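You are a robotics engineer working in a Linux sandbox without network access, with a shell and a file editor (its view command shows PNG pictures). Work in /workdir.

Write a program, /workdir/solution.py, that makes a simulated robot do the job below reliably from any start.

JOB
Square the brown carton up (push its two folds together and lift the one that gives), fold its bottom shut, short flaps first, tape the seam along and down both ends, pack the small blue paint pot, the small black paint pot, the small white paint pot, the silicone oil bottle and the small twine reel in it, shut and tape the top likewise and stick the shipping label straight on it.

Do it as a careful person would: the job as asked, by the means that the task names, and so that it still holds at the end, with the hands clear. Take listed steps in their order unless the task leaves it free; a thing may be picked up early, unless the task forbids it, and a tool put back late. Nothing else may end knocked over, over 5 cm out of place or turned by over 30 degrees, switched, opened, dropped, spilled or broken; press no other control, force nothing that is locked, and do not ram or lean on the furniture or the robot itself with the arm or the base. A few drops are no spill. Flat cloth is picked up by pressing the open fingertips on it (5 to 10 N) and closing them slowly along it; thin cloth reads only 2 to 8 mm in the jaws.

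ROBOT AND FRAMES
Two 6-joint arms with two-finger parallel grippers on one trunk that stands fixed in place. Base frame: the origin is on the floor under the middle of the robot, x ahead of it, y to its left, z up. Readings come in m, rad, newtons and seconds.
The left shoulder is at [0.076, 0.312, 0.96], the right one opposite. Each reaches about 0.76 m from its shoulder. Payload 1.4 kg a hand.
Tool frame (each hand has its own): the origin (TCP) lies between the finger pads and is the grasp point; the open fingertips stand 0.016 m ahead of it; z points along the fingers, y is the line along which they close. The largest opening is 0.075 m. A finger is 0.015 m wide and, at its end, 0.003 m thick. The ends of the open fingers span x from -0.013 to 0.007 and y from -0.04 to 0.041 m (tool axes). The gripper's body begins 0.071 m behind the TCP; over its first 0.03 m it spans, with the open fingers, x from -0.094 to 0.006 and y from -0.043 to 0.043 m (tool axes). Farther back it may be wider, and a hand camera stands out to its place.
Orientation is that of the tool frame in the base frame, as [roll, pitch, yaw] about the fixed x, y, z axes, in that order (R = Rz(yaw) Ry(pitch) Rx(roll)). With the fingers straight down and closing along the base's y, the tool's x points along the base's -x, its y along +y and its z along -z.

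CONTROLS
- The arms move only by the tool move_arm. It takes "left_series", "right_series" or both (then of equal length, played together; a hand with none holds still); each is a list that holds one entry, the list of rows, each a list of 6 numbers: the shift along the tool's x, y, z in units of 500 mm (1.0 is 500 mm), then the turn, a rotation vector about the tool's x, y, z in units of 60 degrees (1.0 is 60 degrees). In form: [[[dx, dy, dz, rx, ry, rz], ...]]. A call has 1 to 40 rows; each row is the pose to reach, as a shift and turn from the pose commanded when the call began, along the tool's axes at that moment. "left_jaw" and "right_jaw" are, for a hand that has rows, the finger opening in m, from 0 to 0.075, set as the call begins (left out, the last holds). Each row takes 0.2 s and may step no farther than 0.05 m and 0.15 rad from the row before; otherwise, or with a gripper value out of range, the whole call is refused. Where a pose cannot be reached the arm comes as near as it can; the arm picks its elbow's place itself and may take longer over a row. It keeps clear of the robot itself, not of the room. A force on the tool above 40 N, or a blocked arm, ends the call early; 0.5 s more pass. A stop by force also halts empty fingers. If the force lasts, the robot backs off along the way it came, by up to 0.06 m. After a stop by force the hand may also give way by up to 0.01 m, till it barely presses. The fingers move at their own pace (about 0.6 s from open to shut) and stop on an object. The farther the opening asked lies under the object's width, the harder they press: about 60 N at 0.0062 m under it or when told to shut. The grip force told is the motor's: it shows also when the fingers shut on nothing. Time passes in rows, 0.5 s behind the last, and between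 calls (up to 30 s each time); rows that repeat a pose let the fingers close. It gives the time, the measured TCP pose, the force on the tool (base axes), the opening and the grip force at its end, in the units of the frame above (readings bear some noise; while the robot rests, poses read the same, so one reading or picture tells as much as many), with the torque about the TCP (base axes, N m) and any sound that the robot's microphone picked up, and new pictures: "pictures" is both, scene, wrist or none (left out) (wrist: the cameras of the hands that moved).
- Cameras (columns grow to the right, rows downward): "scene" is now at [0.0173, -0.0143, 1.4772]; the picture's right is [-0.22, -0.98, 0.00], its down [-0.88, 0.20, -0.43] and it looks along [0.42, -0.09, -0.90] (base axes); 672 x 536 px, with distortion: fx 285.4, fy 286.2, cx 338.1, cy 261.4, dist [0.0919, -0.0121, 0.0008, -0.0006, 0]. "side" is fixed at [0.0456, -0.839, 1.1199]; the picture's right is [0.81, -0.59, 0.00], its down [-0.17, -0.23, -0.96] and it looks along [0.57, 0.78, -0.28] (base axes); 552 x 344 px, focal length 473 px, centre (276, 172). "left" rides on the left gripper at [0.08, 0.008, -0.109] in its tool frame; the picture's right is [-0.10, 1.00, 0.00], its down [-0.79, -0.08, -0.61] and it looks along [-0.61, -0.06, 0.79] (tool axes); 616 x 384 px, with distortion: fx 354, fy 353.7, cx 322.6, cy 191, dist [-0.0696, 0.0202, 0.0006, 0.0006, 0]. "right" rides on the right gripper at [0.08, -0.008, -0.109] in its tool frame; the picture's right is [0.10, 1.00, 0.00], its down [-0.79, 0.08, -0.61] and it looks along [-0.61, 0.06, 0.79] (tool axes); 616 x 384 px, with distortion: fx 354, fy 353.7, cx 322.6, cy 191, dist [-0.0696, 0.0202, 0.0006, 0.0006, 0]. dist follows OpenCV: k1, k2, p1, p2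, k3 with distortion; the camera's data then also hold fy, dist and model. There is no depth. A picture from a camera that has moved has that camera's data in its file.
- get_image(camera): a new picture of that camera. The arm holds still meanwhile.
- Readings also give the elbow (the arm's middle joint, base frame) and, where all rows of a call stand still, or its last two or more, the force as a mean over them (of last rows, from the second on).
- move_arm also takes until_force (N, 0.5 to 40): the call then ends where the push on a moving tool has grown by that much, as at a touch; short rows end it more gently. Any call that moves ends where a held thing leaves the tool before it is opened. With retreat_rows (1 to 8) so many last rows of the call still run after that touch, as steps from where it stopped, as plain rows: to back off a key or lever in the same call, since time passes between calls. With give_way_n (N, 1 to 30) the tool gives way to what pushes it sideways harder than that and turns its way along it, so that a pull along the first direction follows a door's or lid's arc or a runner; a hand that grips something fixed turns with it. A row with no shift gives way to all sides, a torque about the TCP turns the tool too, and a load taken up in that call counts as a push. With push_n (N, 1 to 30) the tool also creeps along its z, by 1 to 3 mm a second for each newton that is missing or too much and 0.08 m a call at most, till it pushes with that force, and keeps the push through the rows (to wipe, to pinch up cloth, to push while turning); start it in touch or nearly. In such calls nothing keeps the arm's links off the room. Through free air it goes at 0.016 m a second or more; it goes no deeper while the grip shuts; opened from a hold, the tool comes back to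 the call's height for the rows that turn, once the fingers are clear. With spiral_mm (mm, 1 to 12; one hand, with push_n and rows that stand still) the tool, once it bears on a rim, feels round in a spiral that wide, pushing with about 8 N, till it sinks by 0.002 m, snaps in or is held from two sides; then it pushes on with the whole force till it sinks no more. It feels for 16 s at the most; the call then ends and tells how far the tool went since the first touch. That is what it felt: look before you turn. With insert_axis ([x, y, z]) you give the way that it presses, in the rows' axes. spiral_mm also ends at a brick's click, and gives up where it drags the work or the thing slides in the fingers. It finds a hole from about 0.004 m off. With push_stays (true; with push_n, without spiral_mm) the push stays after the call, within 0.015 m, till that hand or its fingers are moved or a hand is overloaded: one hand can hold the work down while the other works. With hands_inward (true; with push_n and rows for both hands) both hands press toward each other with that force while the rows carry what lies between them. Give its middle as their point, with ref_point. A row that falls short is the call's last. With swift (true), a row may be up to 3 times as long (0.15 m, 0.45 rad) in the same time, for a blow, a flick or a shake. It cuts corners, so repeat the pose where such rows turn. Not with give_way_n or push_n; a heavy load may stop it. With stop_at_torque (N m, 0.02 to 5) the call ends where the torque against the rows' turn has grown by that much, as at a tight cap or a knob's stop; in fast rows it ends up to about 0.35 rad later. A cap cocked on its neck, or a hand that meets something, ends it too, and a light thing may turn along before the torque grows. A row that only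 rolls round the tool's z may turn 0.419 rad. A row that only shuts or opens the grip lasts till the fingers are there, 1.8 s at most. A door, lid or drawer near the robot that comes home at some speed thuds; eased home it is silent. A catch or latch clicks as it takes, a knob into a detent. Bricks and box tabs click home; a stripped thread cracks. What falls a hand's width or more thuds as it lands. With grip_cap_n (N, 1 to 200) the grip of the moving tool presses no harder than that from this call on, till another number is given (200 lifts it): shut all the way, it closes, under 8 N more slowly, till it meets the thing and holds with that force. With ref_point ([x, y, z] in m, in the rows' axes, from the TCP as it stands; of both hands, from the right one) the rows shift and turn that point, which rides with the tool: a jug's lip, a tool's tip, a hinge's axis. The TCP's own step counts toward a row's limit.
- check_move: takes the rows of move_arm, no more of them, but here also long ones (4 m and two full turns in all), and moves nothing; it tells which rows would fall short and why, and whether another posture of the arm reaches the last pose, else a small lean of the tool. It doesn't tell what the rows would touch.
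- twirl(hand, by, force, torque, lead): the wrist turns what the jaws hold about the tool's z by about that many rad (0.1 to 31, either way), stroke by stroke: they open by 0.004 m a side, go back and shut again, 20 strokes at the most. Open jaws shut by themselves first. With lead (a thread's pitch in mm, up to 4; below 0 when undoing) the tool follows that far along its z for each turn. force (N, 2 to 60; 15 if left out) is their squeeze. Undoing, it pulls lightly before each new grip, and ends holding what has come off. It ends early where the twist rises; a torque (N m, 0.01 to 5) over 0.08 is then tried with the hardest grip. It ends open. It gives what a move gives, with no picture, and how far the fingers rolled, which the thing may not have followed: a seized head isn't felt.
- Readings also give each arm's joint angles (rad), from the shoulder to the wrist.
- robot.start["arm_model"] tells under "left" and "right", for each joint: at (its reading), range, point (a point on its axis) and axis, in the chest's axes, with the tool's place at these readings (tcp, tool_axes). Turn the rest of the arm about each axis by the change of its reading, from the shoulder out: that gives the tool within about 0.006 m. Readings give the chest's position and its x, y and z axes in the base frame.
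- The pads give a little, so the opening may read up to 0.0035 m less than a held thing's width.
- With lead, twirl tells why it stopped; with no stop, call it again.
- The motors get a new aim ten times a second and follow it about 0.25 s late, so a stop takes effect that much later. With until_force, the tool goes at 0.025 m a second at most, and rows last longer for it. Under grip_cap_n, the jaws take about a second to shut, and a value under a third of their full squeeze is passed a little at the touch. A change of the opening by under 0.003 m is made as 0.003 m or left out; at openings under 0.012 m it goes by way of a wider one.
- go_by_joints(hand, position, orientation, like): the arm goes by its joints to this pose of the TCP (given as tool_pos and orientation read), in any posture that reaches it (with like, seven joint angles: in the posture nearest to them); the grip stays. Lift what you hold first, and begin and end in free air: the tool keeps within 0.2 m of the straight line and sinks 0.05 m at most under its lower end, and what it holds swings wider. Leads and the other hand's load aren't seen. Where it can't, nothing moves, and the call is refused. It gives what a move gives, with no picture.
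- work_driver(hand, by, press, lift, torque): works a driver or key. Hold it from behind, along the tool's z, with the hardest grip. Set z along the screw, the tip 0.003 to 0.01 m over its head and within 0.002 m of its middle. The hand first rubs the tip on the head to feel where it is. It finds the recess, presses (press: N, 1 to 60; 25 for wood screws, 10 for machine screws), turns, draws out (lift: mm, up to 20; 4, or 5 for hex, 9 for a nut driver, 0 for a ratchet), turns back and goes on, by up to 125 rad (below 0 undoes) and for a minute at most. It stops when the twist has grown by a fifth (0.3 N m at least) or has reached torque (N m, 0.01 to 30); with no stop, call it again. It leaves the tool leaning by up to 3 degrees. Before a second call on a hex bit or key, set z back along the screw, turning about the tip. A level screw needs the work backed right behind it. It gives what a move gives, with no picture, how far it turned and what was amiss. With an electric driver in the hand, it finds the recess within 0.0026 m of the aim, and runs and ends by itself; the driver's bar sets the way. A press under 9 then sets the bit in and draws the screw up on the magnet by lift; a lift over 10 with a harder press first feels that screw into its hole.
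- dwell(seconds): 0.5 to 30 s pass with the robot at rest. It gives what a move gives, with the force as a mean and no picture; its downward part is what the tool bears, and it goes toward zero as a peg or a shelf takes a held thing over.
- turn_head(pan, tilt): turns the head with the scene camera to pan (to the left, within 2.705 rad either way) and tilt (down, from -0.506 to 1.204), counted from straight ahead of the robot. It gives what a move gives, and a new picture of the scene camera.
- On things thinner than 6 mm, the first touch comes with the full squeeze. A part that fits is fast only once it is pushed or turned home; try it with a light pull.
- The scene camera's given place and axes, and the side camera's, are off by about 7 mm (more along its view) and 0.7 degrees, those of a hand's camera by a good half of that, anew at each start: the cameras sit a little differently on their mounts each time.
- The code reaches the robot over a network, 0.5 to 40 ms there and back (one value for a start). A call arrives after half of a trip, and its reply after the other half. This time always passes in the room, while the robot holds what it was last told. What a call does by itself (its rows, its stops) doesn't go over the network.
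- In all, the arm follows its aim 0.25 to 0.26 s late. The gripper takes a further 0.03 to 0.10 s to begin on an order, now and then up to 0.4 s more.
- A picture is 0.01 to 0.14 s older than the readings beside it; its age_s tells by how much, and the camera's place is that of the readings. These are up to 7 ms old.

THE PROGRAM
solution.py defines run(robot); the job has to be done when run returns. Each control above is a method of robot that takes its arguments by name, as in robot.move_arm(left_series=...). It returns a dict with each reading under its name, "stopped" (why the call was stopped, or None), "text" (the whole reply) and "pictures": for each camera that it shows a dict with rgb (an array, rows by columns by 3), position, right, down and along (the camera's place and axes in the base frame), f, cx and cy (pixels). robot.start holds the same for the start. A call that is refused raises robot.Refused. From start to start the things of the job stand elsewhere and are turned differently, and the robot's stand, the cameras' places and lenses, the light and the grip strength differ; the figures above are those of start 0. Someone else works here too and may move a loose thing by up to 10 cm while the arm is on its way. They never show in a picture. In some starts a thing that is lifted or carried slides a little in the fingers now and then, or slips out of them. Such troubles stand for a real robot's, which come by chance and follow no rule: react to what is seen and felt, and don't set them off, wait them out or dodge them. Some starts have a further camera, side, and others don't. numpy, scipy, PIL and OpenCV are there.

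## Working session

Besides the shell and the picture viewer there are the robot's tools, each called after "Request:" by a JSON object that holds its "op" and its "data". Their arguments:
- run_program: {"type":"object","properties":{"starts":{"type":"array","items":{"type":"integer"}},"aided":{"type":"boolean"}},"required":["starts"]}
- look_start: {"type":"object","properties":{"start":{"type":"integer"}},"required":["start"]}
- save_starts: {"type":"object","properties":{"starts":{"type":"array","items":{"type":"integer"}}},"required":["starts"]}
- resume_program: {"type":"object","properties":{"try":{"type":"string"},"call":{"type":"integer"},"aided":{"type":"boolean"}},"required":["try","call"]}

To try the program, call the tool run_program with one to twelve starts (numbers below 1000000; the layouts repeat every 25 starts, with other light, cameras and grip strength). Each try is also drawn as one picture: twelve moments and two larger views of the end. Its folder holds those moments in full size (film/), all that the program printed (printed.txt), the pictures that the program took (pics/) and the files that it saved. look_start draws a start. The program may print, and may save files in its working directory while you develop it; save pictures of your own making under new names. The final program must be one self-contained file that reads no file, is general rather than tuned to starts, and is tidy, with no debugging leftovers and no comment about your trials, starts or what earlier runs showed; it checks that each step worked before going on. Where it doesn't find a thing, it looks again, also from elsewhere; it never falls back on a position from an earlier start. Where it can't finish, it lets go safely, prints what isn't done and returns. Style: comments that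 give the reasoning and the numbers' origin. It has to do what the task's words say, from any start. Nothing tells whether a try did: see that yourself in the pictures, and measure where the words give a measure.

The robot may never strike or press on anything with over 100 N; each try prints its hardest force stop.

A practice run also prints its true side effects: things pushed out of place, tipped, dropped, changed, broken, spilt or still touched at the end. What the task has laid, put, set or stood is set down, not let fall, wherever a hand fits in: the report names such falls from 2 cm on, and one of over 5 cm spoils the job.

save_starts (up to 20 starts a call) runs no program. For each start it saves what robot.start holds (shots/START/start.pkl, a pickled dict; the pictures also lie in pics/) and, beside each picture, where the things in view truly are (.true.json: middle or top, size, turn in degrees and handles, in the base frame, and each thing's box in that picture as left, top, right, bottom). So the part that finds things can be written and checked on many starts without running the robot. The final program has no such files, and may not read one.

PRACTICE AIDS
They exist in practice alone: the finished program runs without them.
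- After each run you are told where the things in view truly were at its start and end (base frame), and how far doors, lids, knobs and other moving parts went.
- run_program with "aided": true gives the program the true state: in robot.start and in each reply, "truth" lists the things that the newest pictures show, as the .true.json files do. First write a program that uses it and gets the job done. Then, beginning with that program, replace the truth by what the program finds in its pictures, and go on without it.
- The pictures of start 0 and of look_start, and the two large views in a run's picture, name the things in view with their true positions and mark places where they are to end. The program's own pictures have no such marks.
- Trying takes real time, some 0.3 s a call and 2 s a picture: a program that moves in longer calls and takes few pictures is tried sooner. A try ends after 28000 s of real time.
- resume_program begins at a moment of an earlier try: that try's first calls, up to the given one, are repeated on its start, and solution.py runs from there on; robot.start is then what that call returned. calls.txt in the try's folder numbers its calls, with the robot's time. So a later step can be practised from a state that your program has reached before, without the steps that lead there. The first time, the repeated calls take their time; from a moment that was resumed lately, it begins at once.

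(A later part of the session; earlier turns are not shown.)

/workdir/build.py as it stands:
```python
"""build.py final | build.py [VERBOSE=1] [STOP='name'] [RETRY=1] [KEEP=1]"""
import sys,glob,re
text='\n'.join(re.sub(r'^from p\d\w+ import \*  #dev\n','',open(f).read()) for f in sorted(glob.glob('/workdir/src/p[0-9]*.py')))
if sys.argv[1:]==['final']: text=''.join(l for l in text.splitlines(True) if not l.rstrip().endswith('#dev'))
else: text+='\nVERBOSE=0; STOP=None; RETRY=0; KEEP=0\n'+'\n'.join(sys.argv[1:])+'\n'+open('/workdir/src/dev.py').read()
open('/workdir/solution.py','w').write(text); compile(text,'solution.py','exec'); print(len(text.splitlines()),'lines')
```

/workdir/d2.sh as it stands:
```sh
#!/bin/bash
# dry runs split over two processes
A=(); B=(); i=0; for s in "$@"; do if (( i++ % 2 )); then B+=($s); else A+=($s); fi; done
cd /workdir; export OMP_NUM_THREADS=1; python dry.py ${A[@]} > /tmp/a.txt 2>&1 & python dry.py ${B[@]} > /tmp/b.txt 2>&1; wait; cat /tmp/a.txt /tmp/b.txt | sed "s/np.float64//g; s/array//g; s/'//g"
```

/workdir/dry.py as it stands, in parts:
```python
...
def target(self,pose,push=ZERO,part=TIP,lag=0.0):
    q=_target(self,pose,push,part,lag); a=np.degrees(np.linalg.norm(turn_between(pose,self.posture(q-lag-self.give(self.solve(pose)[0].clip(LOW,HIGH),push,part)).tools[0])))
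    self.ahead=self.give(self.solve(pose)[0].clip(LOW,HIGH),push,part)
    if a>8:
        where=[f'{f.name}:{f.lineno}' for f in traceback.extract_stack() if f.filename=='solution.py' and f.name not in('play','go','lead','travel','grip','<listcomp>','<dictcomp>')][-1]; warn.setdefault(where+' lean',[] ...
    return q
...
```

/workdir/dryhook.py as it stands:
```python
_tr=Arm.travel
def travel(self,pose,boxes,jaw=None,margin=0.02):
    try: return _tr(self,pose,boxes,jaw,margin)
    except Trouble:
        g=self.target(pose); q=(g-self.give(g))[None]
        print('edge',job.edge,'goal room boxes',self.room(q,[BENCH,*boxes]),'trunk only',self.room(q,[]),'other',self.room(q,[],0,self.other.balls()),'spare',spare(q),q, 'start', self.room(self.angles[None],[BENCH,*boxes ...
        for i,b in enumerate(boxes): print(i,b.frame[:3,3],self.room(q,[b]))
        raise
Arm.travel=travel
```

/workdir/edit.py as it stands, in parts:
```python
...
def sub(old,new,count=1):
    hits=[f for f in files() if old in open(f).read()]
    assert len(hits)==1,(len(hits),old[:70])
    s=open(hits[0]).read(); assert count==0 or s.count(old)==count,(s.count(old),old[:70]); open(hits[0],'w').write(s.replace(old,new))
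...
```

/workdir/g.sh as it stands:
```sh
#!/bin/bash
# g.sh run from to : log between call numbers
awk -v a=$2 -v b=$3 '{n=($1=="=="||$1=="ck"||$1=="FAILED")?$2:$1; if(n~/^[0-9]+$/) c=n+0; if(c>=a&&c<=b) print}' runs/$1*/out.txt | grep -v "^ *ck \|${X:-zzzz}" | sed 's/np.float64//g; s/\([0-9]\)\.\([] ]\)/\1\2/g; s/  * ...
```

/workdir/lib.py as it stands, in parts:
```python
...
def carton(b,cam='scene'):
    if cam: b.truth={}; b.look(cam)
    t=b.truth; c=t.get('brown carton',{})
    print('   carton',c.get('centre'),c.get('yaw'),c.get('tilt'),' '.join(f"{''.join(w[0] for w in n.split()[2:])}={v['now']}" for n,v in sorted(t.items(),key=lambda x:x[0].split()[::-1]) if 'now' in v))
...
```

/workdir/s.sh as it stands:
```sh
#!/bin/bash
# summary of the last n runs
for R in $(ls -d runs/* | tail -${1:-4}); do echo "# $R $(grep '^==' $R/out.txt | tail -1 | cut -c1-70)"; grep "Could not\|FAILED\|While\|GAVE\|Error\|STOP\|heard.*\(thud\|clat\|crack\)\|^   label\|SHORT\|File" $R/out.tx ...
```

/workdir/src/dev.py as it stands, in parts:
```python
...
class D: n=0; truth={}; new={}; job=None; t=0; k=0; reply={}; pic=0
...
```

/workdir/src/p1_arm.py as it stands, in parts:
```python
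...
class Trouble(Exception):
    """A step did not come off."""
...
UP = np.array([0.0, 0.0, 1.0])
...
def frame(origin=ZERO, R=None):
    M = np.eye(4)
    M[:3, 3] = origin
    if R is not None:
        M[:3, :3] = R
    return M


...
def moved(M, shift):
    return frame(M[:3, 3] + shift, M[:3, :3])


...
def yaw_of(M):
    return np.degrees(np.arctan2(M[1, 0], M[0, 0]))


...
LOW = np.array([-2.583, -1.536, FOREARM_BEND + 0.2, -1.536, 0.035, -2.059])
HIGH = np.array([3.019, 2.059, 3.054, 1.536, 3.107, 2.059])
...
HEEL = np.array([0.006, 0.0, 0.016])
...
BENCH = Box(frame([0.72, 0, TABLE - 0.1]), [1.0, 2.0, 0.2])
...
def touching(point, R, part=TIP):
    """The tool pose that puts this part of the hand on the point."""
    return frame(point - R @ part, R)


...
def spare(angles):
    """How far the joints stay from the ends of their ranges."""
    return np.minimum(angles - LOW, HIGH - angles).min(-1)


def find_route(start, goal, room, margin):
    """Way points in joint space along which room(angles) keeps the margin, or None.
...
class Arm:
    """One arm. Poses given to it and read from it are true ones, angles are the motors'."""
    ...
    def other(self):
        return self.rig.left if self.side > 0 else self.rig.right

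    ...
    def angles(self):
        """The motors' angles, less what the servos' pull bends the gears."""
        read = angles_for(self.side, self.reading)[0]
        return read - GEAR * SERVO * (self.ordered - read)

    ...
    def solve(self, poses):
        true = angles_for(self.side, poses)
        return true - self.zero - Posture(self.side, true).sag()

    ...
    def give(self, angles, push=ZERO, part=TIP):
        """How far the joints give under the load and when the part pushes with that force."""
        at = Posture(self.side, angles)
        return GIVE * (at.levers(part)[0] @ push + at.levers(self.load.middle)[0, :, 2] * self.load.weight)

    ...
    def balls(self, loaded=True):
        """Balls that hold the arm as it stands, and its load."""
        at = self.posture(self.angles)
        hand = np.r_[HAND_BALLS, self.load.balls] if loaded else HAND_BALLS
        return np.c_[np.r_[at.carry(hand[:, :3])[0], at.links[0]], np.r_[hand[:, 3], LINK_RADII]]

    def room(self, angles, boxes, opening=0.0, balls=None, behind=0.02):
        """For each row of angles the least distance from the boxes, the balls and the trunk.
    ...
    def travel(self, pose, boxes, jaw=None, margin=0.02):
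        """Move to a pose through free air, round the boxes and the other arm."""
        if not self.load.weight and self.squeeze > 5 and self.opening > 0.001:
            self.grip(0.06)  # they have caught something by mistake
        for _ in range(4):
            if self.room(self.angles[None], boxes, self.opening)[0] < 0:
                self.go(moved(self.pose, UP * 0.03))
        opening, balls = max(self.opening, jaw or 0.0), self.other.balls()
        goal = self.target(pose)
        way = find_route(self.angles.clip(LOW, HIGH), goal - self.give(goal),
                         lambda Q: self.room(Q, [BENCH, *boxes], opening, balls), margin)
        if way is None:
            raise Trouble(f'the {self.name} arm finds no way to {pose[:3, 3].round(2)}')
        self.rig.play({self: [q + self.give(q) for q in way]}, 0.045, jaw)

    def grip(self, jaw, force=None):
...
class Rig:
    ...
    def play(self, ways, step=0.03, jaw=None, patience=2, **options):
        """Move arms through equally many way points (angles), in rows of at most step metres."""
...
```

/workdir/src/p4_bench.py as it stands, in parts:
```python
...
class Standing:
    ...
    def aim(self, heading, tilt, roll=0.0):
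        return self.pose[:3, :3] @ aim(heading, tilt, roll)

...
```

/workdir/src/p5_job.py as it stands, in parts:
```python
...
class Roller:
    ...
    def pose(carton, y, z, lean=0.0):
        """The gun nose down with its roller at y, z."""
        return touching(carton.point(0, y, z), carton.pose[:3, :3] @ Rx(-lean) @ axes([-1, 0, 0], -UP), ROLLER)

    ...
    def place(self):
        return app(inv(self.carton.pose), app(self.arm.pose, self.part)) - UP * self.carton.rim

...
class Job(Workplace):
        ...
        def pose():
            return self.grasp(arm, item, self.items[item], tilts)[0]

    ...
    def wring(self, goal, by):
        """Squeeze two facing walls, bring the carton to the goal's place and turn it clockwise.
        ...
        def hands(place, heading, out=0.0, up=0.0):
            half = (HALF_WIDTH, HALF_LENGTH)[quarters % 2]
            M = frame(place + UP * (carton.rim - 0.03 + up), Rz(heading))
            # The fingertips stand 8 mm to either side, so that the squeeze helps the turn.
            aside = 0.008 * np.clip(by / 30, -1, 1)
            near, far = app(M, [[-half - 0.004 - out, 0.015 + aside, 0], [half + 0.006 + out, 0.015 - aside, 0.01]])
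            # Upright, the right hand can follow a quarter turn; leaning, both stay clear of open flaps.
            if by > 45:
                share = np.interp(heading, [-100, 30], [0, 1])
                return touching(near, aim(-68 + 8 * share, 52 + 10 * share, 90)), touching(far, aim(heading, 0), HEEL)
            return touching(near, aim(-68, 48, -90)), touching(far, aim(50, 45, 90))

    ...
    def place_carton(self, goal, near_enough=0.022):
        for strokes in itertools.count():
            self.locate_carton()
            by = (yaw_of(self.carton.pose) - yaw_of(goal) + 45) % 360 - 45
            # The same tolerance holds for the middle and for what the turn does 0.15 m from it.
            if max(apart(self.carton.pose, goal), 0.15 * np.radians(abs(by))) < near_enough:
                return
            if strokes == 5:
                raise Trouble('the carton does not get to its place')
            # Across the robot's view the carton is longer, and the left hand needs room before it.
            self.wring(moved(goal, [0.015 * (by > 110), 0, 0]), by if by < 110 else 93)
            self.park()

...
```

```bash
cd /workdir && N=30 ./s.sh 1; X="see carton\|see tape" W=220 ./g.sh 116 467 640 | head -70; grep "^==" runs/116*/out.txt
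```

```text
# runs/116_start30 == 1111 t1671 (968s) DONE
   label [-10.  -7.] 1.9
== 467 t759 (0s) turn the carton over
 flip (np.int64(-50), 10, -30) (np.int64(60), 20, 90) [0.134 0.026] [0.121 0.035]
 477 flip 0 l [-29 113 107] o0 F[-1 9 0] r [-30 -113 107] o0 F[-1 -6 -1] bb=90 lb=97 rb=98 lw=88 c[0.551 -0.222 0.87] t90
 479 flip l [-35 115 119] o0 F[1 7 -2] r [-29 -111 137] o0 F[0 -6 -1] bb=90 lb=97 rb=98 lw=88 c[0.55 -0.215 0.876] t82
 481 flip l [-38 114 142] o0 F[-1 8 -1] r [-27 -110 170] o0 F[0 -7 -0] bb=90 lb=97 rb=98 lw=88 c[0.549 -0.212 0.861] t65
 483 flip l [-29 112 144] o0 F[-1 10 0] r [-26 -114 146] o0 F[1 -9 0] bb=90 lb=97 rb=98 lw=88 c[0.55 -0.218 0.85] t60
 485 flip l [31 110 146] o0 F[-3 11 1] r [29 -115 146] o0 F[-3 -6 1] bb=90 lb=97 rb=98 lw=88 c[0.589 -0.221 0.817] t38
 487 flip 1 l [39 112 109] o0 F[-3 8 -0] r [42 -113 119] o0 F[-3 -5 0] bb=90 fb=90 lb=97 rb=98 lw=88 c[0.538 -0.224 0.742] t0
 end 190 [0.04 -0.107 0.052] [0.096 -0.107 0.104] [0.068 -0.107 0.08]
 tilt 54 [0.185 0.051]
 504 tip 18 r [110 -0 207] o2 F[-2 1 -1] bb=90 rb=98 bt=-10 lw=88 c[0.538 -0.221 0.758] t19
 506 tip 24 r [-62 -4 214] o2 F[0 -0 1] bb=90 bt=-11 lw=88 c[0.356 -0.237 0.761] t23
 508 tip 36 r [-16 -5 223] o2 F[-2 -0 0] rb=97 bt=-8 lw=88 c[0.362 -0.237 0.77] t35
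 511 up r [162 -2 141] o20 F[-3 -0 -0] rb=96 lw=88 c[0.389 -0.236 0.792] t89
 514 out r [165 -2 192] o60 F[-1 0 -1] rb=96 bt=-7 lw=88 c[0.388 -0.236 0.792] t90
 517 SURE carton [0.459 -0.229] 4 [92 89 90 90 90] 0.74 0.84 0.7 e 
 518 SURE carton [0.459 -0.229] 4 [92 89 90 90 90] 0.73 0.84 0.7 e 
 520 SURE carton [0.46 -0.231] 4 [93 90 90 90 90] 0.73 0.83 0.7 e 
 522 SURE carton [0.46 -0.227] 4 [92 89 90 90 90] 0.73 0.84 0.7 e 
 end 182 [-0.08 -0.107 0] [0.024 -0.107 0.14] [0 -0.107 0.03]
== 525 t855 (96s) pack the blue paint pot
 528 see blue paint pot [0.35 0.061] 0 1.00 0.93 1.2 e [-5 -3] 0 
 528 see black paint pot [0.363 0.137] 0 0.97 0.82 1.2 e [-5 -4] 0 
 528 see white paint pot [0.376 0.214] 0 1.00 0.86 1.2 e [-5 -4] 0 
 528 see oil bottle [0.438 0.081] 0 0.94 0.65 1.8 e [-2 -3] 0 
 528 see twine reel [0.45 0.169] 1 0.75 0.75 1.0 e [-4 -4] 0 
 529 see blue paint pot [0.35 0.061] 0 1.00 0.93 1.2 e [-5 -3] 0 
 532 see blue paint pot [0.346 0.062] 0 1.00 0.95 0.6 e [-9 -2] 0 
 grasp right [0.225 0.016]
 539 grip r [1 -1 39] o39 F[-0 1 2] bb=90 rb=96 bt=-7 pot [9 2 31] t2 y73
 550 in r [33 -76 53] o36 F[1 0 -1] bb=90 lb=95 rb=96 bt=-7 lw=88 pot [41 -73 44] t14 y59
== 553 t898 (133s) pack the black paint pot
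 555 see black paint pot [0.363 0.138] 1 0.97 0.83 1.3 e [-5 -3] 0 
 555 see white paint pot [0.377 0.214] 0 1.00 0.86 1.2 e [-4 -4] 0 
 555 see oil bottle [0.438 0.081] 0 0.91 0.64 1.8 e [-2 -3] 0 
 555 see twine reel [0.45 0.168] 0 0.75 0.75 1.0 e [-4 -5] 0 
 556 see black paint pot [0.363 0.138] 1 1.00 0.84 1.2 e [-5 -3] 0 
 559 see black paint pot [0.36 0.138] 0 1.00 0.85 0.6 e [-8 -3] 0 
 grasp right [0.204 0.007]
 566 grip r [-1 -1 41] o38 F[1 0 2] bb=90 rb=96 pot [7 -0 30] t0 y81
 577 in r [-32 -75 55] o36 F[-1 0 -0] bb=90 lb=91 rb=96 bt=-11 lw=88 pot [-27 -73 44] t13 y5
== 580 t941 (170s) pack the white paint pot
 582 see white paint pot [0.377 0.214] 0 1.00 0.89 1.2 e [-4 -4] 0 
 582 see oil bottle [0.438 0.081] 0 0.94 0.64 1.7 e [-2 -3] 0 
 582 see twine reel [0.45 0.169] 0 0.75 0.76 1.0 e [-4 -4] 0 
 relay [0.363 0.135 0.746] 170 [15] [(-0.02), (0.0)]
 584 see white paint pot [0.376 0.214] -1 1.00 0.89 1.2 e [-5 -4] 0 
 586 see white paint pot [0.375 0.219] 1 0.79 0.67 0.7 e [-6 1] 0 
 grasp left [0.891 0.042]
 593 grip l [7 -1 44] o36 F[0 -0 2] rb=96 pot [6 1 30] t0 y88
 602 see white paint pot [0.367 0.132] 0 1.00 0.88 1.2 e [-4 -3] 0 
 605 see white paint pot [0.363 0.131] 0 0.84 0.86 0.6 e [-8 -4] 0 
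 grasp right [0.272 0.046]
 612 grip r [-1 0 40] o38 F[1 1 1] bb=90 fb=90 rb=96 pot [7 1 30] t0 y73
 623 in r [33 -9 54] o36 F[0 -1 -0] bb=90 fb=90 lb=90 rb=96 bt=-11 lw=88 pot [42 -7 46] t15 y-3
== 626 t1009 (229s) pack the oil bottle
 628 see oil bottle [0.439 0.081] 0 0.91 0.64 1.8 e [-1 -3] 0 
 628 see twine reel [0.45 0.169] 0 0.75 0.75 1.0 e [-4 -4] 0 
 629 see oil bottle [0.439 0.081] 0 0.91 0.65 1.8 e [-1 -3] 0 
 632 see oil bottle [0.432 0.079] 0 0.89 0.84 0.6 e [-8 -5] 0 
 grasp right [0.123 0.02]
 639 grip r [-2 1 35] o31 F[0 -0 1] bb=90 fb=90 rb=96 bt=-11 tle [7 2 37] t0 y81
== 467 t759 (0s) turn the carton over
== 525 t855 (96s) pack the blue paint pot
== 553 t898 (133s) pack the black paint pot
== 580 t941 (170s) pack the white paint pot
== 626 t1009 (229s) pack the oil bottle
== 653 t1052 (265s) pack the twine reel
== 699 t1119 (322s) fold the top flaps
== 838 t1267 (483s) tape the first half of the top seam
== 940 t1400 (660s) turn the carton round for the rest of the top seam
== 966 t1472 (728s) tape the second half of the top seam
== 1046 t1581 (872s) stick the label on
== 1089 t1647 (943s) get the label straight
== 1091 t1647 (946s) put the tape gun back
== 1111 t1671 (968s) DONE
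```

```bash
cd /workdir && cat > /tmp/e.py <<'E'
from edit import *
sub("""                share = np.interp(heading, [-100, 30], [0, 1])
                return touching(near, aim(-68 + 8 * share, 52 + 10 * share, 90)), touching(far, aim(heading, 0), HEEL)
""","""                # The left one faces the near wall more squarely, as far as the trunk leaves it room.
                share, swing = np.interp(heading, [-100, 30], [0, 1]), np.interp(place[0], [0.42, 0.45], [0, 8])
                return (touching(near, aim(-68 + swing * share, 52 + 10 * share, 90)),
                        touching(far, aim(heading, 0), HEEL))
""")
E
PYTHONPATH=. python /tmp/e.py; python build.py VERBOSE=1 RETRY=1; rm dryhook.py; python dry.py 19 2>&1 | cut -c1-400 | tail -12
```

```text
2516 lines
   grasp right [0.525 0.02 ]
   grasp right [0.306 0.019]
   grasp right [0.144 0.028]
   grasp right [0.252 0.023]
   grasp right [0.167 0.046]
   way 1 (-10, 90, np.float64(0.03)) [0.507 0.019]
   way 3 (20, -90, np.float64(-0.02)) [0.737 0.018]
   way 2 (50, 90, -0.08) [0.127 0.128]
   far lean (70, 25, 0) [0.297 0.015]
   heard 0 0
  FAILED turn the carton round for the rest of the top seam the left arm finds no way to [ 0.29 -0.26  0.82] ['turn_round:2262', 'place_carton:2479', 'place_carton:2258', 'wring:2230', 'approach:1239', 'hover:2227', 'travel:457']
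    {'push_folds:1658 room': 1, 'hover:2226 lean': -18, 'hover:2227 room': 5, 'wring:2232 lean': -13, 'wring:2241 lean': -9, 'pack:2117 carton': -10, 'pack:2124 carton': -1}
```

```bash
cd /workdir && cat > /tmp/e.py <<'E'
from edit import *
sub("""            self.wring(moved(goal, [0.015 * (by > 110), 0, 0]), by if by < 110 else 93)
""","""            farther = max(0.015, 0.45 - goal[0, 3]) if by > 110 else 0
            self.wring(moved(goal, [farther, 0, 0]), by if by < 110 else 93)
""")
sub("np.interp(place[0], [0.42, 0.45], [0, 8])","np.interp(place[0], [0.43, 0.46], [0, 8])")
E
PYTHONPATH=. python /tmp/e.py; python build.py VERBOSE=1 RETRY=1; ./d2.sh 19 2 2>&1 | cut -c1-400 | grep "FAILED\|{"
```

```text
2517 lines
  FAILED turn the carton round for the rest of the top seam the left arm finds no way to [ 0.29 -0.26  0.82] [turn_round:2263, place_carton:2480, place_carton:2259, wring:2230, approach:1239, hover:2227, travel:457]
    {push_folds:1658 room: 1, hover:2226 lean: -23, wring:2241 lean: -13, wring:2232 lean: -19, pack:2117 carton: -10, pack:2124 carton: -1}
  FAILED stick the label on the label is still on its feeder [stick_label:2170, take_label:2151]
    {push_folds:1658 room: -3, hover:2226 lean: -26, wring:2232 lean: -21, wring:2241 lean: -15, pack:2117 carton: -9, pack:2124 carton: -1, <lambda>:2141 carton: 1}
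```

```bash
cd /workdir && cat > dryhook.py <<'E'
_tr=Arm.travel
def travel(self,pose,boxes,jaw=None,margin=0.02):
    try: return _tr(self,pose,boxes,jaw,margin)
    except Trouble:
        g=self.target(pose); q=(g-self.give(g))[None]
        print('edge',job.edge,'goal room boxes',self.room(q,[BENCH,*boxes]),'trunk only',self.room(q,[]),'other',self.room(q,[],0,self.other.balls()),'spare',spare(q),q, 'start', self.room(self.angles[None],[BENCH,*boxes]), job.carton.pose[:3,3], yaw_of(job.carton.pose))
        for z in (0.02,0.05,0.1,0.15):
            q=self.solve(moved(pose,UP*z)); print(z,self.room(q,[BENCH,*boxes]),self.room(q,[]),self.room(q,[],0,self.other.balls()))
        for d in (0.02,0.05,0.1,0.15):
            q=self.solve(pose@frame([0,0,-d])); print('back',d,self.room(q,[BENCH,*boxes]),self.room(q,[]),self.room(q,[],0,self.other.balls()))
        raise
Arm.travel=travel
E
python dry.py 19 2>&1 | cut -c1-400 | tail -12
```

```text
   heard 0 0
edge 0.2450000000000001 goal room boxes [0.006] trunk only [0.006] other [0.006] spare [0.533] [[ 1.277  0.908  1.702 -0.538  1.65  -1.526]] start [0.111] [ 0.41  -0.293  0.74 ] 4.0
0.02 [0.004] [0.004] [0.004]
0.05 [0.005] [0.005] [0.005]
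0.1 [0.011] [0.011] [-0.011]
0.15 [0.022] [0.022] [-0.016]
back 0.02 [0.003] [0.003] [0.003]
back 0.05 [-0.002] [-0.002] [-0.002]
back 0.1 [0.008] [0.008] [0.008]
back 0.15 [-0.005] [-0.005] [-0.005]
  FAILED turn the carton round for the rest of the top seam the left arm finds no way to [ 0.29 -0.26  0.82] ['turn_round:2263', 'place_carton:2480', 'place_carton:2259', 'wring:2230', 'approach:1239', 'hover:2227', 'travel:3', 'travel:457']
    {'push_folds:1658 room': 1, 'hover:2226 lean': -23, 'wring:2241 lean': -13, 'wring:2232 lean': -19, 'pack:2117 carton': -10, 'pack:2124 carton': -1}
```

```bash
cd /workdir && cat > /tmp/e.py <<'E'
from edit import *
sub("""        way = find_route(self.angles.clip(LOW, HIGH), goal - self.give(goal),
                         lambda Q: self.room(Q, [BENCH, *boxes], opening, balls), margin)
        if way is None:
            raise Trouble(f'the {self.name} arm finds no way to {pose[:3, 3].round(2)}')
        self.rig.play({self: [q + self.give(q) for q in way]}, 0.045, jaw)
""","""        # Where only a narrow way is open, it is taken slowly.
        for margin, step in ((margin, 0.045), (0.005, 0.02)):
            way = find_route(self.angles.clip(LOW, HIGH), goal - self.give(goal),
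                             lambda Q: self.room(Q, [BENCH, *boxes], opening, balls), margin)
            if way is not None:
                return self.rig.play({self: [q + self.give(q) for q in way]}, step, jaw)
            print('    NARROW', D.n, self.name)  #dev
        raise Trouble(f'the {self.name} arm finds no way to {pose[:3, 3].round(2)}')
""")
E
PYTHONPATH=. python /tmp/e.py; python build.py VERBOSE=1 RETRY=1; python dry.py 19 2>&1 | cut -c1-400 | tail -5; rm dryhook.py
```

```text
2520 lines
    NARROW 0 left
   heard 0 0
   on feeder 1.0
  FAILED stick the label on the label is still on its feeder ['stick_label:2173', 'take_label:2154']
    {'push_folds:1661 room': 1, 'hover:2229 lean': -23, 'wring:2244 lean': -13, 'wring:2235 lean': -19, 'pack:2120 carton': -10, 'pack:2127 carton': -1, 'wring:2235 room': 5}
```

Request:
{"op": "run_program", "data": {"starts": [27,44,42,26,34,45,28,35], "aided": true}}

```text
start 27: the program ran to its end; ended at 439 s after 231 calls; force stops 0; side effects: none; picture: runs/117_start27/film.png
truly, at the start (base frame, m): brown carton middle [0.496, -0.286, 0.742], turned -90.0 degrees; small blue paint pot middle [0.5, 0.083, 0.776], turned -101.0 degrees; brown carton inside top [0.452, -0.286, 0.821], turned -90.0 degrees; small black paint pot middle [0.496, 0.005, 0.776], turned -93.0 degrees; small white paint pot middle [0.492, -0.073, 0.776], turned -85.0 degrees; silicone oil bottle middle [0.418, 0.054, 0.783], turned -93.0 degrees; small twine reel middle [0.414, -0.036, 0.772], turned 87.0 degrees; shipping label middle [0.636, -0.068, 0.815], turned -88.0 degrees; brown carton left bottom flap middle [0.41, -0.258, 0.748], turned to 0.0 degrees (shut 90.0, open 0.0); brown carton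 front bottom flap middle [0.406, -0.286, 0.742], turned to 0.0 degrees (shut 90.0, open 0.0); brown carton left wall middle [0.496, -0.259, 0.748], turned to 2.0 degrees (shut 90.0, open 0.0); brown carton back bottom flap middle [0.405, -0.441, 0.751], turned to 0.0 degrees (shut 90.0, open 0.0); brown carton right bottom flap middle [0.409, -0.468, 0.744], turned to -0.0 degrees (shut 90.0, open 0.0); brown carton left top flap middle [0.582, -0.259, 0.748], turned to 0.0 degrees (shut 90.0, open 0.0); brown carton back wall middle [0.495, -0.441, 0.751], turned to 178.0 degrees (shut 90.0, open 0.0); brown carton front top flap middle [0.586, -0.287, 0.742], turned to 0.0 degrees (shut 90.0, open 0.0)
truly, at the end (base frame, m): brown carton middle [0.433, -0.228, 0.742], turned -85.0 degrees; small blue paint pot middle [0.499, 0.084, 0.776], turned -100.0 degrees; brown carton inside top [0.388, -0.231, 0.821], turned -85.0 degrees; small black paint pot middle [0.496, 0.006, 0.776], turned -92.0 degrees; small white paint pot middle [0.493, -0.072, 0.776], turned -84.0 degrees; silicone oil bottle middle [0.418, 0.055, 0.783], turned -92.0 degrees; small twine reel middle [0.414, -0.035, 0.772], turned 88.0 degrees; shipping label middle [0.636, -0.068, 0.815], turned -88.0 degrees
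truly, parts that move: brown carton left bottom flap turns from 90 (shut) to 0 (open) degrees: 0 at the start, 0 to 9.7 on the way, 0.6 at the end; brown carton front bottom flap turns from 90 (shut) to 0 (open) degrees: 0 at the start, -1.2 to 0.1 on the way, 0 at the end; brown carton left wall turns from 90 (shut) to 0 (open) degrees: 2 at the start, 2 to 68.5 on the way, 7.7 at the end; brown carton back bottom flap turns from 90 (shut) to 0 (open) degrees: 0 at the start, 0 to 1.4 on the way, 0.3 at the end; brown carton right bottom flap turns from 90 (shut) to 0 (open) degrees: -0 at the start, -0.2 to 1.4 on the way, -0 at the end; brown carton left top flap turns from 90 (shut) to 0 (open) degrees: 0 at the start, 0 to 0 on the way, 0 at the end; brown carton back wall turns from 90 (shut) to 0 (open) degrees: 178 at the start, 111.5 to 178 on the way, 172.3 at the end; brown carton front top flap turns from 90 (shut) to 0 (open) degrees: 0 at the start, 0 to 1 on the way, 0 at the end

start 44: the program ran to its end; ended at 345 s after 174 calls; force stops 0; side effects: none; picture: runs/117_start44/film.png
truly, at the start (base frame, m): brown carton middle [0.449, -0.279, 0.742], turned -85.0 degrees; small blue paint pot middle [0.306, -0.103, 0.776], turned 74.0 degrees; brown carton inside top [0.405, -0.283, 0.821], turned -85.0 degrees; small black paint pot middle [0.317, -0.025, 0.776], turned 82.0 degrees; small white paint pot middle [0.328, 0.052, 0.776], turned 90.0 degrees; silicone oil bottle middle [0.39, -0.081, 0.783], turned 82.0 degrees; small twine reel middle [0.403, 0.008, 0.772], turned -98.0 degrees; shipping label middle [0.551, -0.015, 0.815], turned -75.0 degrees; brown carton front bottom flap middle [0.36, -0.288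, 0.742], turned to 0.0 degrees (shut 90.0, open 0.0); brown carton left bottom flap middle [0.361, -0.26, 0.748], turned to 0.0 degrees (shut 90.0, open 0.0); brown carton back bottom flap middle [0.374, -0.442, 0.751], turned to 0.0 degrees (shut 90.0, open 0.0); brown carton right bottom flap middle [0.381, -0.469, 0.744], turned to -0.0 degrees (shut 90.0, open 0.0); brown carton left wall middle [0.447, -0.252, 0.748], turned to 2.0 degrees (shut 90.0, open 0.0); brown carton back wall middle [0.464, -0.433, 0.751], turned to 178.0 degrees (shut 90.0, open 0.0); brown carton right wall middle [0.467, -0.461, 0.744], turned to 2.0 degrees (shut 90.0, open 0.0); brown carton left top flap middle [0.533, -0.243, 0.748], turned to 0.0 degrees (shut 90.0, open 0.0)
truly, at the end (base frame, m): brown carton middle [0.518, -0.236, 0.742], turned -77.0 degrees; small blue paint pot middle [0.304, -0.073, 0.776], turned 82.0 degrees; brown carton inside top [0.475, -0.246, 0.821], turned -77.0 degrees; small black paint pot middle [0.305, 0.004, 0.776], turned 90.0 degrees; small white paint pot middle [0.305, 0.083, 0.776], turned 98.0 degrees; silicone oil bottle middle [0.385, -0.04, 0.783], turned 90.0 degrees; small twine reel middle [0.385, 0.05, 0.772], turned -90.0 degrees; shipping label middle [0.551, -0.015, 0.815], turned -75.0 degrees; red tape gun middle [0.316, -0.729, 0.769], turned 12.0 degrees
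truly, parts that move: brown carton front bottom flap turns from 90 (shut) to 0 (open) degrees: 0 at the start, 0 to 0.9 on the way, 0 at the end; brown carton left bottom flap turns from 90 (shut) to 0 (open) degrees: 0 at the start, 0 to 4.2 on the way, 1.5 at the end; brown carton back bottom flap turns from 90 (shut) to 0 (open) degrees: 0 at the start, 0 to 4.6 on the way, 1.1 at the end; brown carton right bottom flap turns from 90 (shut) to 0 (open) degrees: -0 at the start, -2.3 to 0.6 on the way, 0.1 at the end; brown carton left wall turns from 90 (shut) to 0 (open) degrees: 2 at the start, 2 to 53.3 on the way, 27 at the end; brown carton back wall turns from 90 (shut) to 0 (open) degrees: 178 at the start, 98.5 to 178 on the way, 153 at the end; brown carton right wall turns from 90 (shut) to 0 (open) degrees: 2 at the start, 2 to 81.5 on the way, 27 at the end; brown carton left top flap turns from 90 (shut) to 0 (open) degrees: 0 at the start, 0 to 0.9 on the way, 0.9 at the end

start 42: the program ran to its end; ended at 1063 s after 637 calls; force stops 0; side effects: none; picture: runs/117_start42/film.png
truly, at the start (base frame, m): small blue paint pot middle [0.447, -0.011, 0.776], turned 87.0 degrees; brown carton inside top [0.479, -0.235, 0.821], turned -87.0 degrees; small black paint pot middle [0.44, 0.066, 0.776], turned 95.0 degrees; small white paint pot middle [0.433, 0.144, 0.776], turned 103.0 degrees; silicone oil bottle middle [0.524, 0.029, 0.783], turned 95.0 degrees; small twine reel middle [0.516, 0.118, 0.772], turned -85.0 degrees; shipping label middle [0.666, 0.014, 0.815], turned -94.0 degrees; brown carton left bottom flap middle [0.436, -0.209, 0.748], turned to 0.0 degrees (shut 90.0, open 0.0); brown carton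 front bottom flap middle [0.434, -0.237, 0.742], turned to 0.0 degrees (shut 90.0, open 0.0); brown carton left wall middle [0.522, -0.205, 0.748], turned to 2.0 degrees (shut 90.0, open 0.0); brown carton back bottom flap middle [0.442, -0.392, 0.751], turned to 0.0 degrees (shut 90.0, open 0.0); brown carton right bottom flap middle [0.448, -0.419, 0.744], turned to -0.0 degrees (shut 90.0, open 0.0); brown carton back wall middle [0.532, -0.387, 0.751], turned to 178.0 degrees (shut 90.0, open 0.0); brown carton left top flap middle [0.609, -0.2, 0.748], turned to 0.0 degrees (shut 90.0, open 0.0); order board middle [0.482, 0.07, 0.743], turned 95.0 degrees; brown carton front top flap middle [0.614, -0.228, 0.742], turned to 0.0 degrees (shut 90.0, open 0.0)
truly, at the end (base frame, m): brown carton middle [0.529, -0.212, 0.9], turned -82.0 degrees; small blue paint pot middle [0.447, -0.011, 0.776], turned 87.0 degrees; brown carton inside top [0.573, -0.206, 0.821], turned -82.0 degrees; small black paint pot middle [0.44, 0.066, 0.776], turned 95.0 degrees; small white paint pot middle [0.433, 0.144, 0.776], turned 103.0 degrees; silicone oil bottle middle [0.524, 0.029, 0.783], turned 95.0 degrees; small twine reel middle [0.516, 0.118, 0.772], turned -85.0 degrees; shipping label middle [0.666, 0.014, 0.815], turned -94.0 degrees
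truly, parts that move: brown carton left bottom flap turns from 90 (shut) to 0 (open) degrees: 0 at the start, 0 to 170.1 on the way, 93.4 at the end; brown carton front bottom flap turns from 90 (shut) to 0 (open) degrees: 0 at the start, -6.9 to 90.6 on the way, 52.8 at the end; brown carton left wall turns from 90 (shut) to 0 (open) degrees: 2 at the start, 2 to 97.7 on the way, 87.5 at the end; brown carton back bottom flap turns from 90 (shut) to 0 (open) degrees: 0 at the start, -29.9 to 77.7 on the way, 38 at the end; brown carton right bottom flap turns from 90 (shut) to 0 (open) degrees: -0 at the start, -0 to 169.3 on the way, 91.4 at the end; brown carton back wall turns from 90 (shut) to 0 (open) degrees: 178 at the start, 45 to 178 on the way, 92.5 at the end; brown carton left top flap turns from 90 (shut) to 0 (open) degrees: 0 at the start, -1.6 to 3.1 on the way, 1.1 at the end; brown carton front top flap turns from 90 (shut) to 0 (open) degrees: 0 at the start, -0.6 to 2.1 on the way, 1.5 at the end

start 26: the program ran to its end; ended at 1958 s after 1199 calls; force stops 0; side effects: none; picture: runs/117_start26/film.png
truly, at the start (base frame, m): brown carton middle [0.472, -0.127, 0.742], turned -75.0 degrees; small blue paint pot middle [0.417, 0.078, 0.776], turned 94.0 degrees; brown carton inside top [0.429, -0.139, 0.821], turned -75.0 degrees; small black paint pot middle [0.401, 0.154, 0.776], turned 102.0 degrees; small white paint pot middle [0.385, 0.231, 0.776], turned 110.0 degrees; silicone oil bottle middle [0.488, 0.127, 0.783], turned 102.0 degrees; small twine reel middle [0.47, 0.215, 0.772], turned -78.0 degrees; shipping label middle [0.646, 0.106, 0.815], turned -100.0 degrees; brown carton left bottom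 flap middle [0.382, -0.123, 0.748], turned to 0.0 degrees (shut 90.0, open 0.0); brown carton front bottom flap middle [0.385, -0.151, 0.742], turned to 0.0 degrees (shut 90.0, open 0.0); brown carton left wall middle [0.465, -0.101, 0.748], turned to 2.0 degrees (shut 90.0, open 0.0); brown carton back bottom flap middle [0.425, -0.3, 0.751], turned to 0.0 degrees (shut 90.0, open 0.0); brown carton left top flap middle [0.549, -0.078, 0.748], turned to 0.0 degrees (shut 90.0, open 0.0); brown carton front top flap middle [0.559, -0.104, 0.742], turned to 0.0 degrees (shut 90.0, open 0.0); brown carton right bottom flap middle [0.436, -0.326, 0.744], turned to -0.0 degrees (shut 90.0, open 0.0); brown carton back wall middle [0.512, -0.277, 0.751], turned to 178.0 degrees (shut 90.0, open 0.0)
truly, at the end (base frame, m): small blue paint pot middle [0.429, -0.145, 0.777], turned -113.0 degrees; brown carton inside top [0.474, -0.216, 0.748], turned -89.0 degrees; small black paint pot middle [0.522, -0.133, 0.777], turned -134.0 degrees; small white paint pot middle [0.421, -0.218, 0.773], turned -160.0 degrees; silicone oil bottle middle [0.478, -0.18, 0.784], turned -158.0 degrees; small twine reel middle [0.497, -0.219, 0.769], turned 15.0 degrees; shipping label middle [0.646, 0.106, 0.815], turned -100.0 degrees; red tape gun middle [0.389, -0.696, 0.769], turned 5.0 degrees
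truly, parts that move: brown carton left bottom flap turns from 90 (shut) to 0 (open) degrees: 0 at the start, 0 to 172 on the way, 89.7 at the end; brown carton front bottom flap turns from 90 (shut) to 0 (open) degrees: 0 at the start, -8.3 to 90.5 on the way, 90 at the end; brown carton left wall turns from 90 (shut) to 0 (open) degrees: 2 at the start, 2 to 96 on the way, 87.5 at the end; brown carton back bottom flap turns from 90 (shut) to 0 (open) degrees: 0 at the start, -28.8 to 90.5 on the way, 90 at the end; brown carton left top flap turns from 90 (shut) to 0 (open) degrees: 0 at the start, 0 to 102.1 on the way, 89.9 at the end; brown carton front top flap turns from 90 (shut) to 0 (open) degrees: 0 at the start, -0.4 to 90.6 on the way, 90.2 at the end; brown carton right bottom flap turns from 90 (shut) to 0 (open) degrees: -0 at the start, -0 to 172 on the way, 92.8 at the end; brown carton back wall turns from 90 (shut) to 0 (open) degrees: 178 at the start, 45 to 178 on the way, 92.5 at the end

start 34: the program ran to its end; ended at 313 s after 155 calls; force stops 1, the hardest at 40 N; side effects: none; picture: runs/117_start34/film.png
truly, at the start (base frame, m): brown carton middle [0.49, -0.247, 0.742], turned -97.0 degrees; small blue paint pot middle [0.492, 0.118, 0.776], turned -97.0 degrees; brown carton inside top [0.446, -0.242, 0.821], turned -97.0 degrees; small black paint pot middle [0.493, 0.04, 0.776], turned -89.0 degrees; small white paint pot middle [0.495, -0.038, 0.776], turned -81.0 degrees; silicone oil bottle middle [0.412, 0.083, 0.783], turned -89.0 degrees; small twine reel middle [0.414, -0.007, 0.772], turned 91.0 degrees; shipping label middle [0.604, -0.026, 0.815], turned -94.0 degrees; brown carton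 left bottom flap middle [0.409, -0.209, 0.748], turned to 0.0 degrees (shut 90.0, open 0.0); brown carton front bottom flap middle [0.401, -0.236, 0.742], turned to 0.0 degrees (shut 90.0, open 0.0); brown carton back bottom flap middle [0.381, -0.389, 0.751], turned to 0.0 degrees (shut 90.0, open 0.0); brown carton left wall middle [0.494, -0.22, 0.748], turned to 2.0 degrees (shut 90.0, open 0.0); brown carton right bottom flap middle [0.381, -0.417, 0.744], turned to -0.0 degrees (shut 90.0, open 0.0); brown carton back wall middle [0.47, -0.401, 0.751], turned to 178.0 degrees (shut 90.0, open 0.0); brown carton right wall middle [0.467, -0.429, 0.744], turned to 2.0 degrees (shut 90.0, open 0.0); brown carton left top flap middle [0.579, -0.231, 0.748], turned to 0.0 degrees (shut 90.0, open 0.0)
truly, at the end (base frame, m): brown carton middle [0.506, -0.218, 0.742], turned -102.0 degrees; small blue paint pot middle [0.496, 0.125, 0.776], turned -99.0 degrees; brown carton inside top [0.462, -0.209, 0.821], turned -102.0 degrees; small black paint pot middle [0.495, 0.047, 0.776], turned -91.0 degrees; small white paint pot middle [0.488, -0.024, 0.767], turned -3.0 degrees; silicone oil bottle middle [0.415, 0.093, 0.783], turned -91.0 degrees; small twine reel middle [0.414, 0.003, 0.772], turned 89.0 degrees; shipping label middle [0.604, -0.025, 0.815], turned -94.0 degrees; red tape gun middle [0.318, -0.749, 0.769], turned 5.0 degrees
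truly, parts that move: brown carton left bottom flap turns from 90 (shut) to 0 (open) degrees: 0 at the start, -0.1 to 9.7 on the way, 1 at the end; brown carton front bottom flap turns from 90 (shut) to 0 (open) degrees: 0 at the start, -1.4 to 0.4 on the way, -0.3 at the end; brown carton back bottom flap turns from 90 (shut) to 0 (open) degrees: 0 at the start, 0 to 4.7 on the way, 1.1 at the end; brown carton left wall turns from 90 (shut) to 0 (open) degrees: 2 at the start, 2 to 75.2 on the way, 53.7 at the end; brown carton right bottom flap turns from 90 (shut) to 0 (open) degrees: -0 at the start, -0.8 to 0.1 on the way, 0.1 at the end; brown carton back wall turns from 90 (shut) to 0 (open) degrees: 178 at the start, 81.4 to 178 on the way, 130.9 at the end; brown carton right wall turns from 90 (shut) to 0 (open) degrees: 2 at the start, 2 to 98.6 on the way, 49.1 at the end; brown carton left top flap turns from 90 (shut) to 0 (open) degrees: 0 at the start, 0 to 1.9 on the way, 1.9 at the end

start 45: the program ran to its end; ended at 1411 s after 887 calls; force stops 4, the hardest at 43 N; side effects: none; picture: runs/117_start45/film.png
truly, at the start (base frame, m): small blue paint pot middle [0.383, 0.133, 0.776], turned -89.0 degrees; brown carton inside top [0.433, -0.204, 0.821], turned -118.0 degrees; small black paint pot middle [0.396, 0.056, 0.776], turned -81.0 degrees; small white paint pot middle [0.408, -0.021, 0.776], turned -73.0 degrees; silicone oil bottle middle [0.31, 0.088, 0.783], turned -81.0 degrees; small twine reel middle [0.324, -0.001, 0.772], turned 99.0 degrees; shipping label middle [0.516, 0.001, 0.815], turned -87.0 degrees; brown carton back bottom flap middle [0.321, -0.32, 0.751], turned to 0.0 degrees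 (shut 90.0, open 0.0); order board middle [0.354, 0.049, 0.743], turned -81.0 degrees; brown carton right bottom flap middle [0.311, -0.346, 0.744], turned to -0.0 degrees (shut 90.0, open 0.0); brown carton front bottom flap middle [0.393, -0.183, 0.742], turned to 0.0 degrees (shut 90.0, open 0.0); brown carton left bottom flap middle [0.409, -0.16, 0.748], turned to 0.0 degrees (shut 90.0, open 0.0); brown carton back wall middle [0.4, -0.362, 0.751], turned to 178.0 degrees (shut 90.0, open 0.0); brown carton right wall middle [0.387, -0.386, 0.744], turned to 2.0 degrees (shut 90.0, open 0.0); brown carton left wall middle [0.485, -0.2, 0.748], turned to 2.0 degrees (shut 90.0, open 0.0); brown carton back top flap middle [0.48, -0.404, 0.751], turned to 0.0 degrees (shut 90.0, open 0.0)
truly, at the end (base frame, m): brown carton middle [0.382, -0.296, 0.792], turned 96.0 degrees; small blue paint pot middle [0.505, -0.351, 0.777], turned -158.0 degrees; brown carton inside top [0.461, -0.288, 0.748], turned 96.0 degrees; small black paint pot middle [0.426, -0.359, 0.777], turned -132.0 degrees; small white paint pot middle [0.502, -0.284, 0.774], turned -114.0 degrees; silicone oil bottle middle [0.448, -0.323, 0.784], turned -119.0 degrees; small twine reel middle [0.42, -0.294, 0.77], turned 121.0 degrees; shipping label middle [0.516, 0.001, 0.815], turned -87.0 degrees; red tape gun middle [0.286, -0.712, 0.769], turned -1.0 degrees
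truly, parts that move: brown carton back bottom flap turns from 90 (shut) to 0 (open) degrees: 0 at the start, -33.3 to 90.5 on the way, 90.1 at the end; brown carton right bottom flap turns from 90 (shut) to 0 (open) degrees: -0 at the start, -0 to 171 on the way, 94.2 at the end; brown carton front bottom flap turns from 90 (shut) to 0 (open) degrees: 0 at the start, -8.7 to 90.4 on the way, 90.1 at the end; brown carton left bottom flap turns from 90 (shut) to 0 (open) degrees: 0 at the start, 0 to 165 on the way, 89.8 at the end; brown carton back wall turns from 90 (shut) to 0 (open) degrees: 178 at the start, 45 to 178 on the way, 92.5 at the end; brown carton right wall turns from 90 (shut) to 0 (open) degrees: 2 at the start, 2 to 135 on the way, 87.5 at the end; brown carton left wall turns from 90 (shut) to 0 (open) degrees: 2 at the start, 2 to 89.6 on the way, 87.5 at the end; brown carton back top flap turns from 90 (shut) to 0 (open) degrees: 0 at the start, -12.3 to 1.5 on the way, -6.6 at the end

start 28: the program ran to its end; ended at 1935 s after 1161 calls; force stops 0; side effects: none; picture: runs/117_start28/film.png
truly, at the start (base frame, m): brown carton middle [0.37, -0.211, 0.742], turned -87.0 degrees; small blue paint pot middle [0.431, 0.11, 0.776], turned -114.0 degrees; brown carton inside top [0.326, -0.213, 0.821], turned -87.0 degrees; small black paint pot middle [0.41, 0.035, 0.776], turned -106.0 degrees; small white paint pot middle [0.389, -0.04, 0.776], turned -98.0 degrees; silicone oil bottle middle [0.345, 0.1, 0.783], turned -106.0 degrees; small twine reel middle [0.321, 0.013, 0.772], turned 74.0 degrees; shipping label middle [0.535, -0.023, 0.815], turned -99.0 degrees; brown carton left wall middle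 [0.369, -0.183, 0.748], turned to 2.0 degrees (shut 90.0, open 0.0); brown carton left bottom flap middle [0.283, -0.188, 0.748], turned to 0.0 degrees (shut 90.0, open 0.0); brown carton front bottom flap middle [0.28, -0.216, 0.742], turned to 0.0 degrees (shut 90.0, open 0.0); brown carton left top flap middle [0.455, -0.179, 0.748], turned to 0.0 degrees (shut 90.0, open 0.0); brown carton front top flap middle [0.46, -0.206, 0.742], turned to 0.0 degrees (shut 90.0, open 0.0); brown carton back wall middle [0.379, -0.365, 0.751], turned to 178.0 degrees (shut 90.0, open 0.0); brown carton back bottom flap middle [0.289, -0.37, 0.751], turned to 0.0 degrees (shut 90.0, open 0.0); brown carton right wall middle [0.38, -0.393, 0.744], turned to 2.0 degrees (shut 90.0, open 0.0)
truly, at the end (base frame, m): small blue paint pot middle [0.409, -0.157, 0.777], turned -9.0 degrees; brown carton inside top [0.454, -0.23, 0.748], turned -92.0 degrees; small black paint pot middle [0.492, -0.157, 0.777], turned 48.0 degrees; small white paint pot middle [0.411, -0.229, 0.773], turned 110.0 degrees; silicone oil bottle middle [0.467, -0.193, 0.784], turned 28.0 degrees; small twine reel middle [0.484, -0.235, 0.769], turned -78.0 degrees; shipping label middle [0.435, -0.243, 0.845], turned 179.0 degrees
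truly, parts that move: brown carton left wall turns from 90 (shut) to 0 (open) degrees: 2 at the start, 2 to 135 on the way, 87.5 at the end; brown carton left bottom flap turns from 90 (shut) to 0 (open) degrees: 0 at the start, 0 to 169.1 on the way, 89.7 at the end; brown carton front bottom flap turns from 90 (shut) to 0 (open) degrees: 0 at the start, -9.2 to 90.5 on the way, 90 at the end; brown carton left top flap turns from 90 (shut) to 0 (open) degrees: 0 at the start, 0 to 102.1 on the way, 90 at the end; brown carton front top flap turns from 90 (shut) to 0 (open) degrees: 0 at the start, -2.6 to 90.5 on the way, 90.2 at the end; brown carton back wall turns from 90 (shut) to 0 (open) degrees: 178 at the start, 45 to 178 on the way, 92.5 at the end; brown carton back bottom flap turns from 90 (shut) to 0 (open) degrees: 0 at the start, -27.7 to 90.5 on the way, 90 at the end; brown carton right wall turns from 90 (shut) to 0 (open) degrees: 2 at the start, 2 to 135 on the way, 87.5 at the end

start 35: the program ran to its end; ended at 939 s after 605 calls; force stops 0; side effects: none; picture: runs/117_start35/film.png
truly, at the start (base frame, m): brown carton middle [0.441, -0.098, 0.742], turned -95.0 degrees; small blue paint pot middle [0.412, 0.273, 0.776], turned -98.0 degrees; brown carton inside top [0.397, -0.095, 0.821], turned -95.0 degrees; small black paint pot middle [0.412, 0.195, 0.776], turned -90.0 degrees; small white paint pot middle [0.412, 0.117, 0.776], turned -82.0 degrees; silicone oil bottle middle [0.332, 0.24, 0.783], turned -90.0 degrees; small twine reel middle [0.332, 0.15, 0.772], turned 90.0 degrees; shipping label middle [0.539, 0.19, 0.815], turned -90.0 degrees; brown carton left bottom flap middle [0.358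, -0.064, 0.748], turned to 0.0 degrees (shut 90.0, open 0.0); brown carton front bottom flap middle [0.351, -0.091, 0.742], turned to 0.0 degrees (shut 90.0, open 0.0); brown carton left wall middle [0.444, -0.071, 0.748], turned to 2.0 degrees (shut 90.0, open 0.0); order board middle [0.37, 0.195, 0.743], turned -90.0 degrees; brown carton back bottom flap middle [0.339, -0.245, 0.751], turned to 0.0 degrees (shut 90.0, open 0.0); brown carton right bottom flap middle [0.34, -0.273, 0.744], turned to -0.0 degrees (shut 90.0, open 0.0); brown carton back wall middle [0.429, -0.253, 0.751], turned to 178.0 degrees (shut 90.0, open 0.0); brown carton left top flap middle [0.529, -0.078, 0.748], turned to 0.0 degrees (shut 90.0, open 0.0)
truly, at the end (base frame, m): brown carton middle [0.533, -0.233, 0.869], turned 87.0 degrees; small blue paint pot middle [0.412, 0.273, 0.776], turned -98.0 degrees; brown carton inside top [0.454, -0.229, 0.914], turned 87.0 degrees; small black paint pot middle [0.412, 0.195, 0.776], turned -90.0 degrees; small white paint pot middle [0.412, 0.117, 0.776], turned -82.0 degrees; silicone oil bottle middle [0.332, 0.24, 0.783], turned -90.0 degrees; small twine reel middle [0.332, 0.15, 0.772], turned 90.0 degrees; shipping label middle [0.539, 0.19, 0.815], turned -90.0 degrees; red tape gun middle [0.315, -0.782, 0.769], turned 17.0 degrees
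truly, parts that move: brown carton left bottom flap turns from 90 (shut) to 0 (open) degrees: 0 at the start, 0 to 167.6 on the way, 94.4 at the end; brown carton front bottom flap turns from 90 (shut) to 0 (open) degrees: 0 at the start, -8.9 to 90.4 on the way, 90.4 at the end; brown carton left wall turns from 90 (shut) to 0 (open) degrees: 2 at the start, 2 to 135 on the way, 87.5 at the end; brown carton back bottom flap turns from 90 (shut) to 0 (open) degrees: 0 at the start, -24.3 to 90.4 on the way, 90.4 at the end; brown carton right bottom flap turns from 90 (shut) to 0 (open) degrees: -0 at the start, -0 to 169 on the way, 95 at the end; brown carton back wall turns from 90 (shut) to 0 (open) degrees: 178 at the start, 45 to 178 on the way, 92.5 at the end; brown carton left top flap turns from 90 (shut) to 0 (open) degrees: 0 at the start, 0 to 0 on the way, 0 at the end; brown carton right wall turns from 90 (shut) to 0 (open) degrees: 2 at the start, 2 to 135 on the way, 87.5 at the end
```

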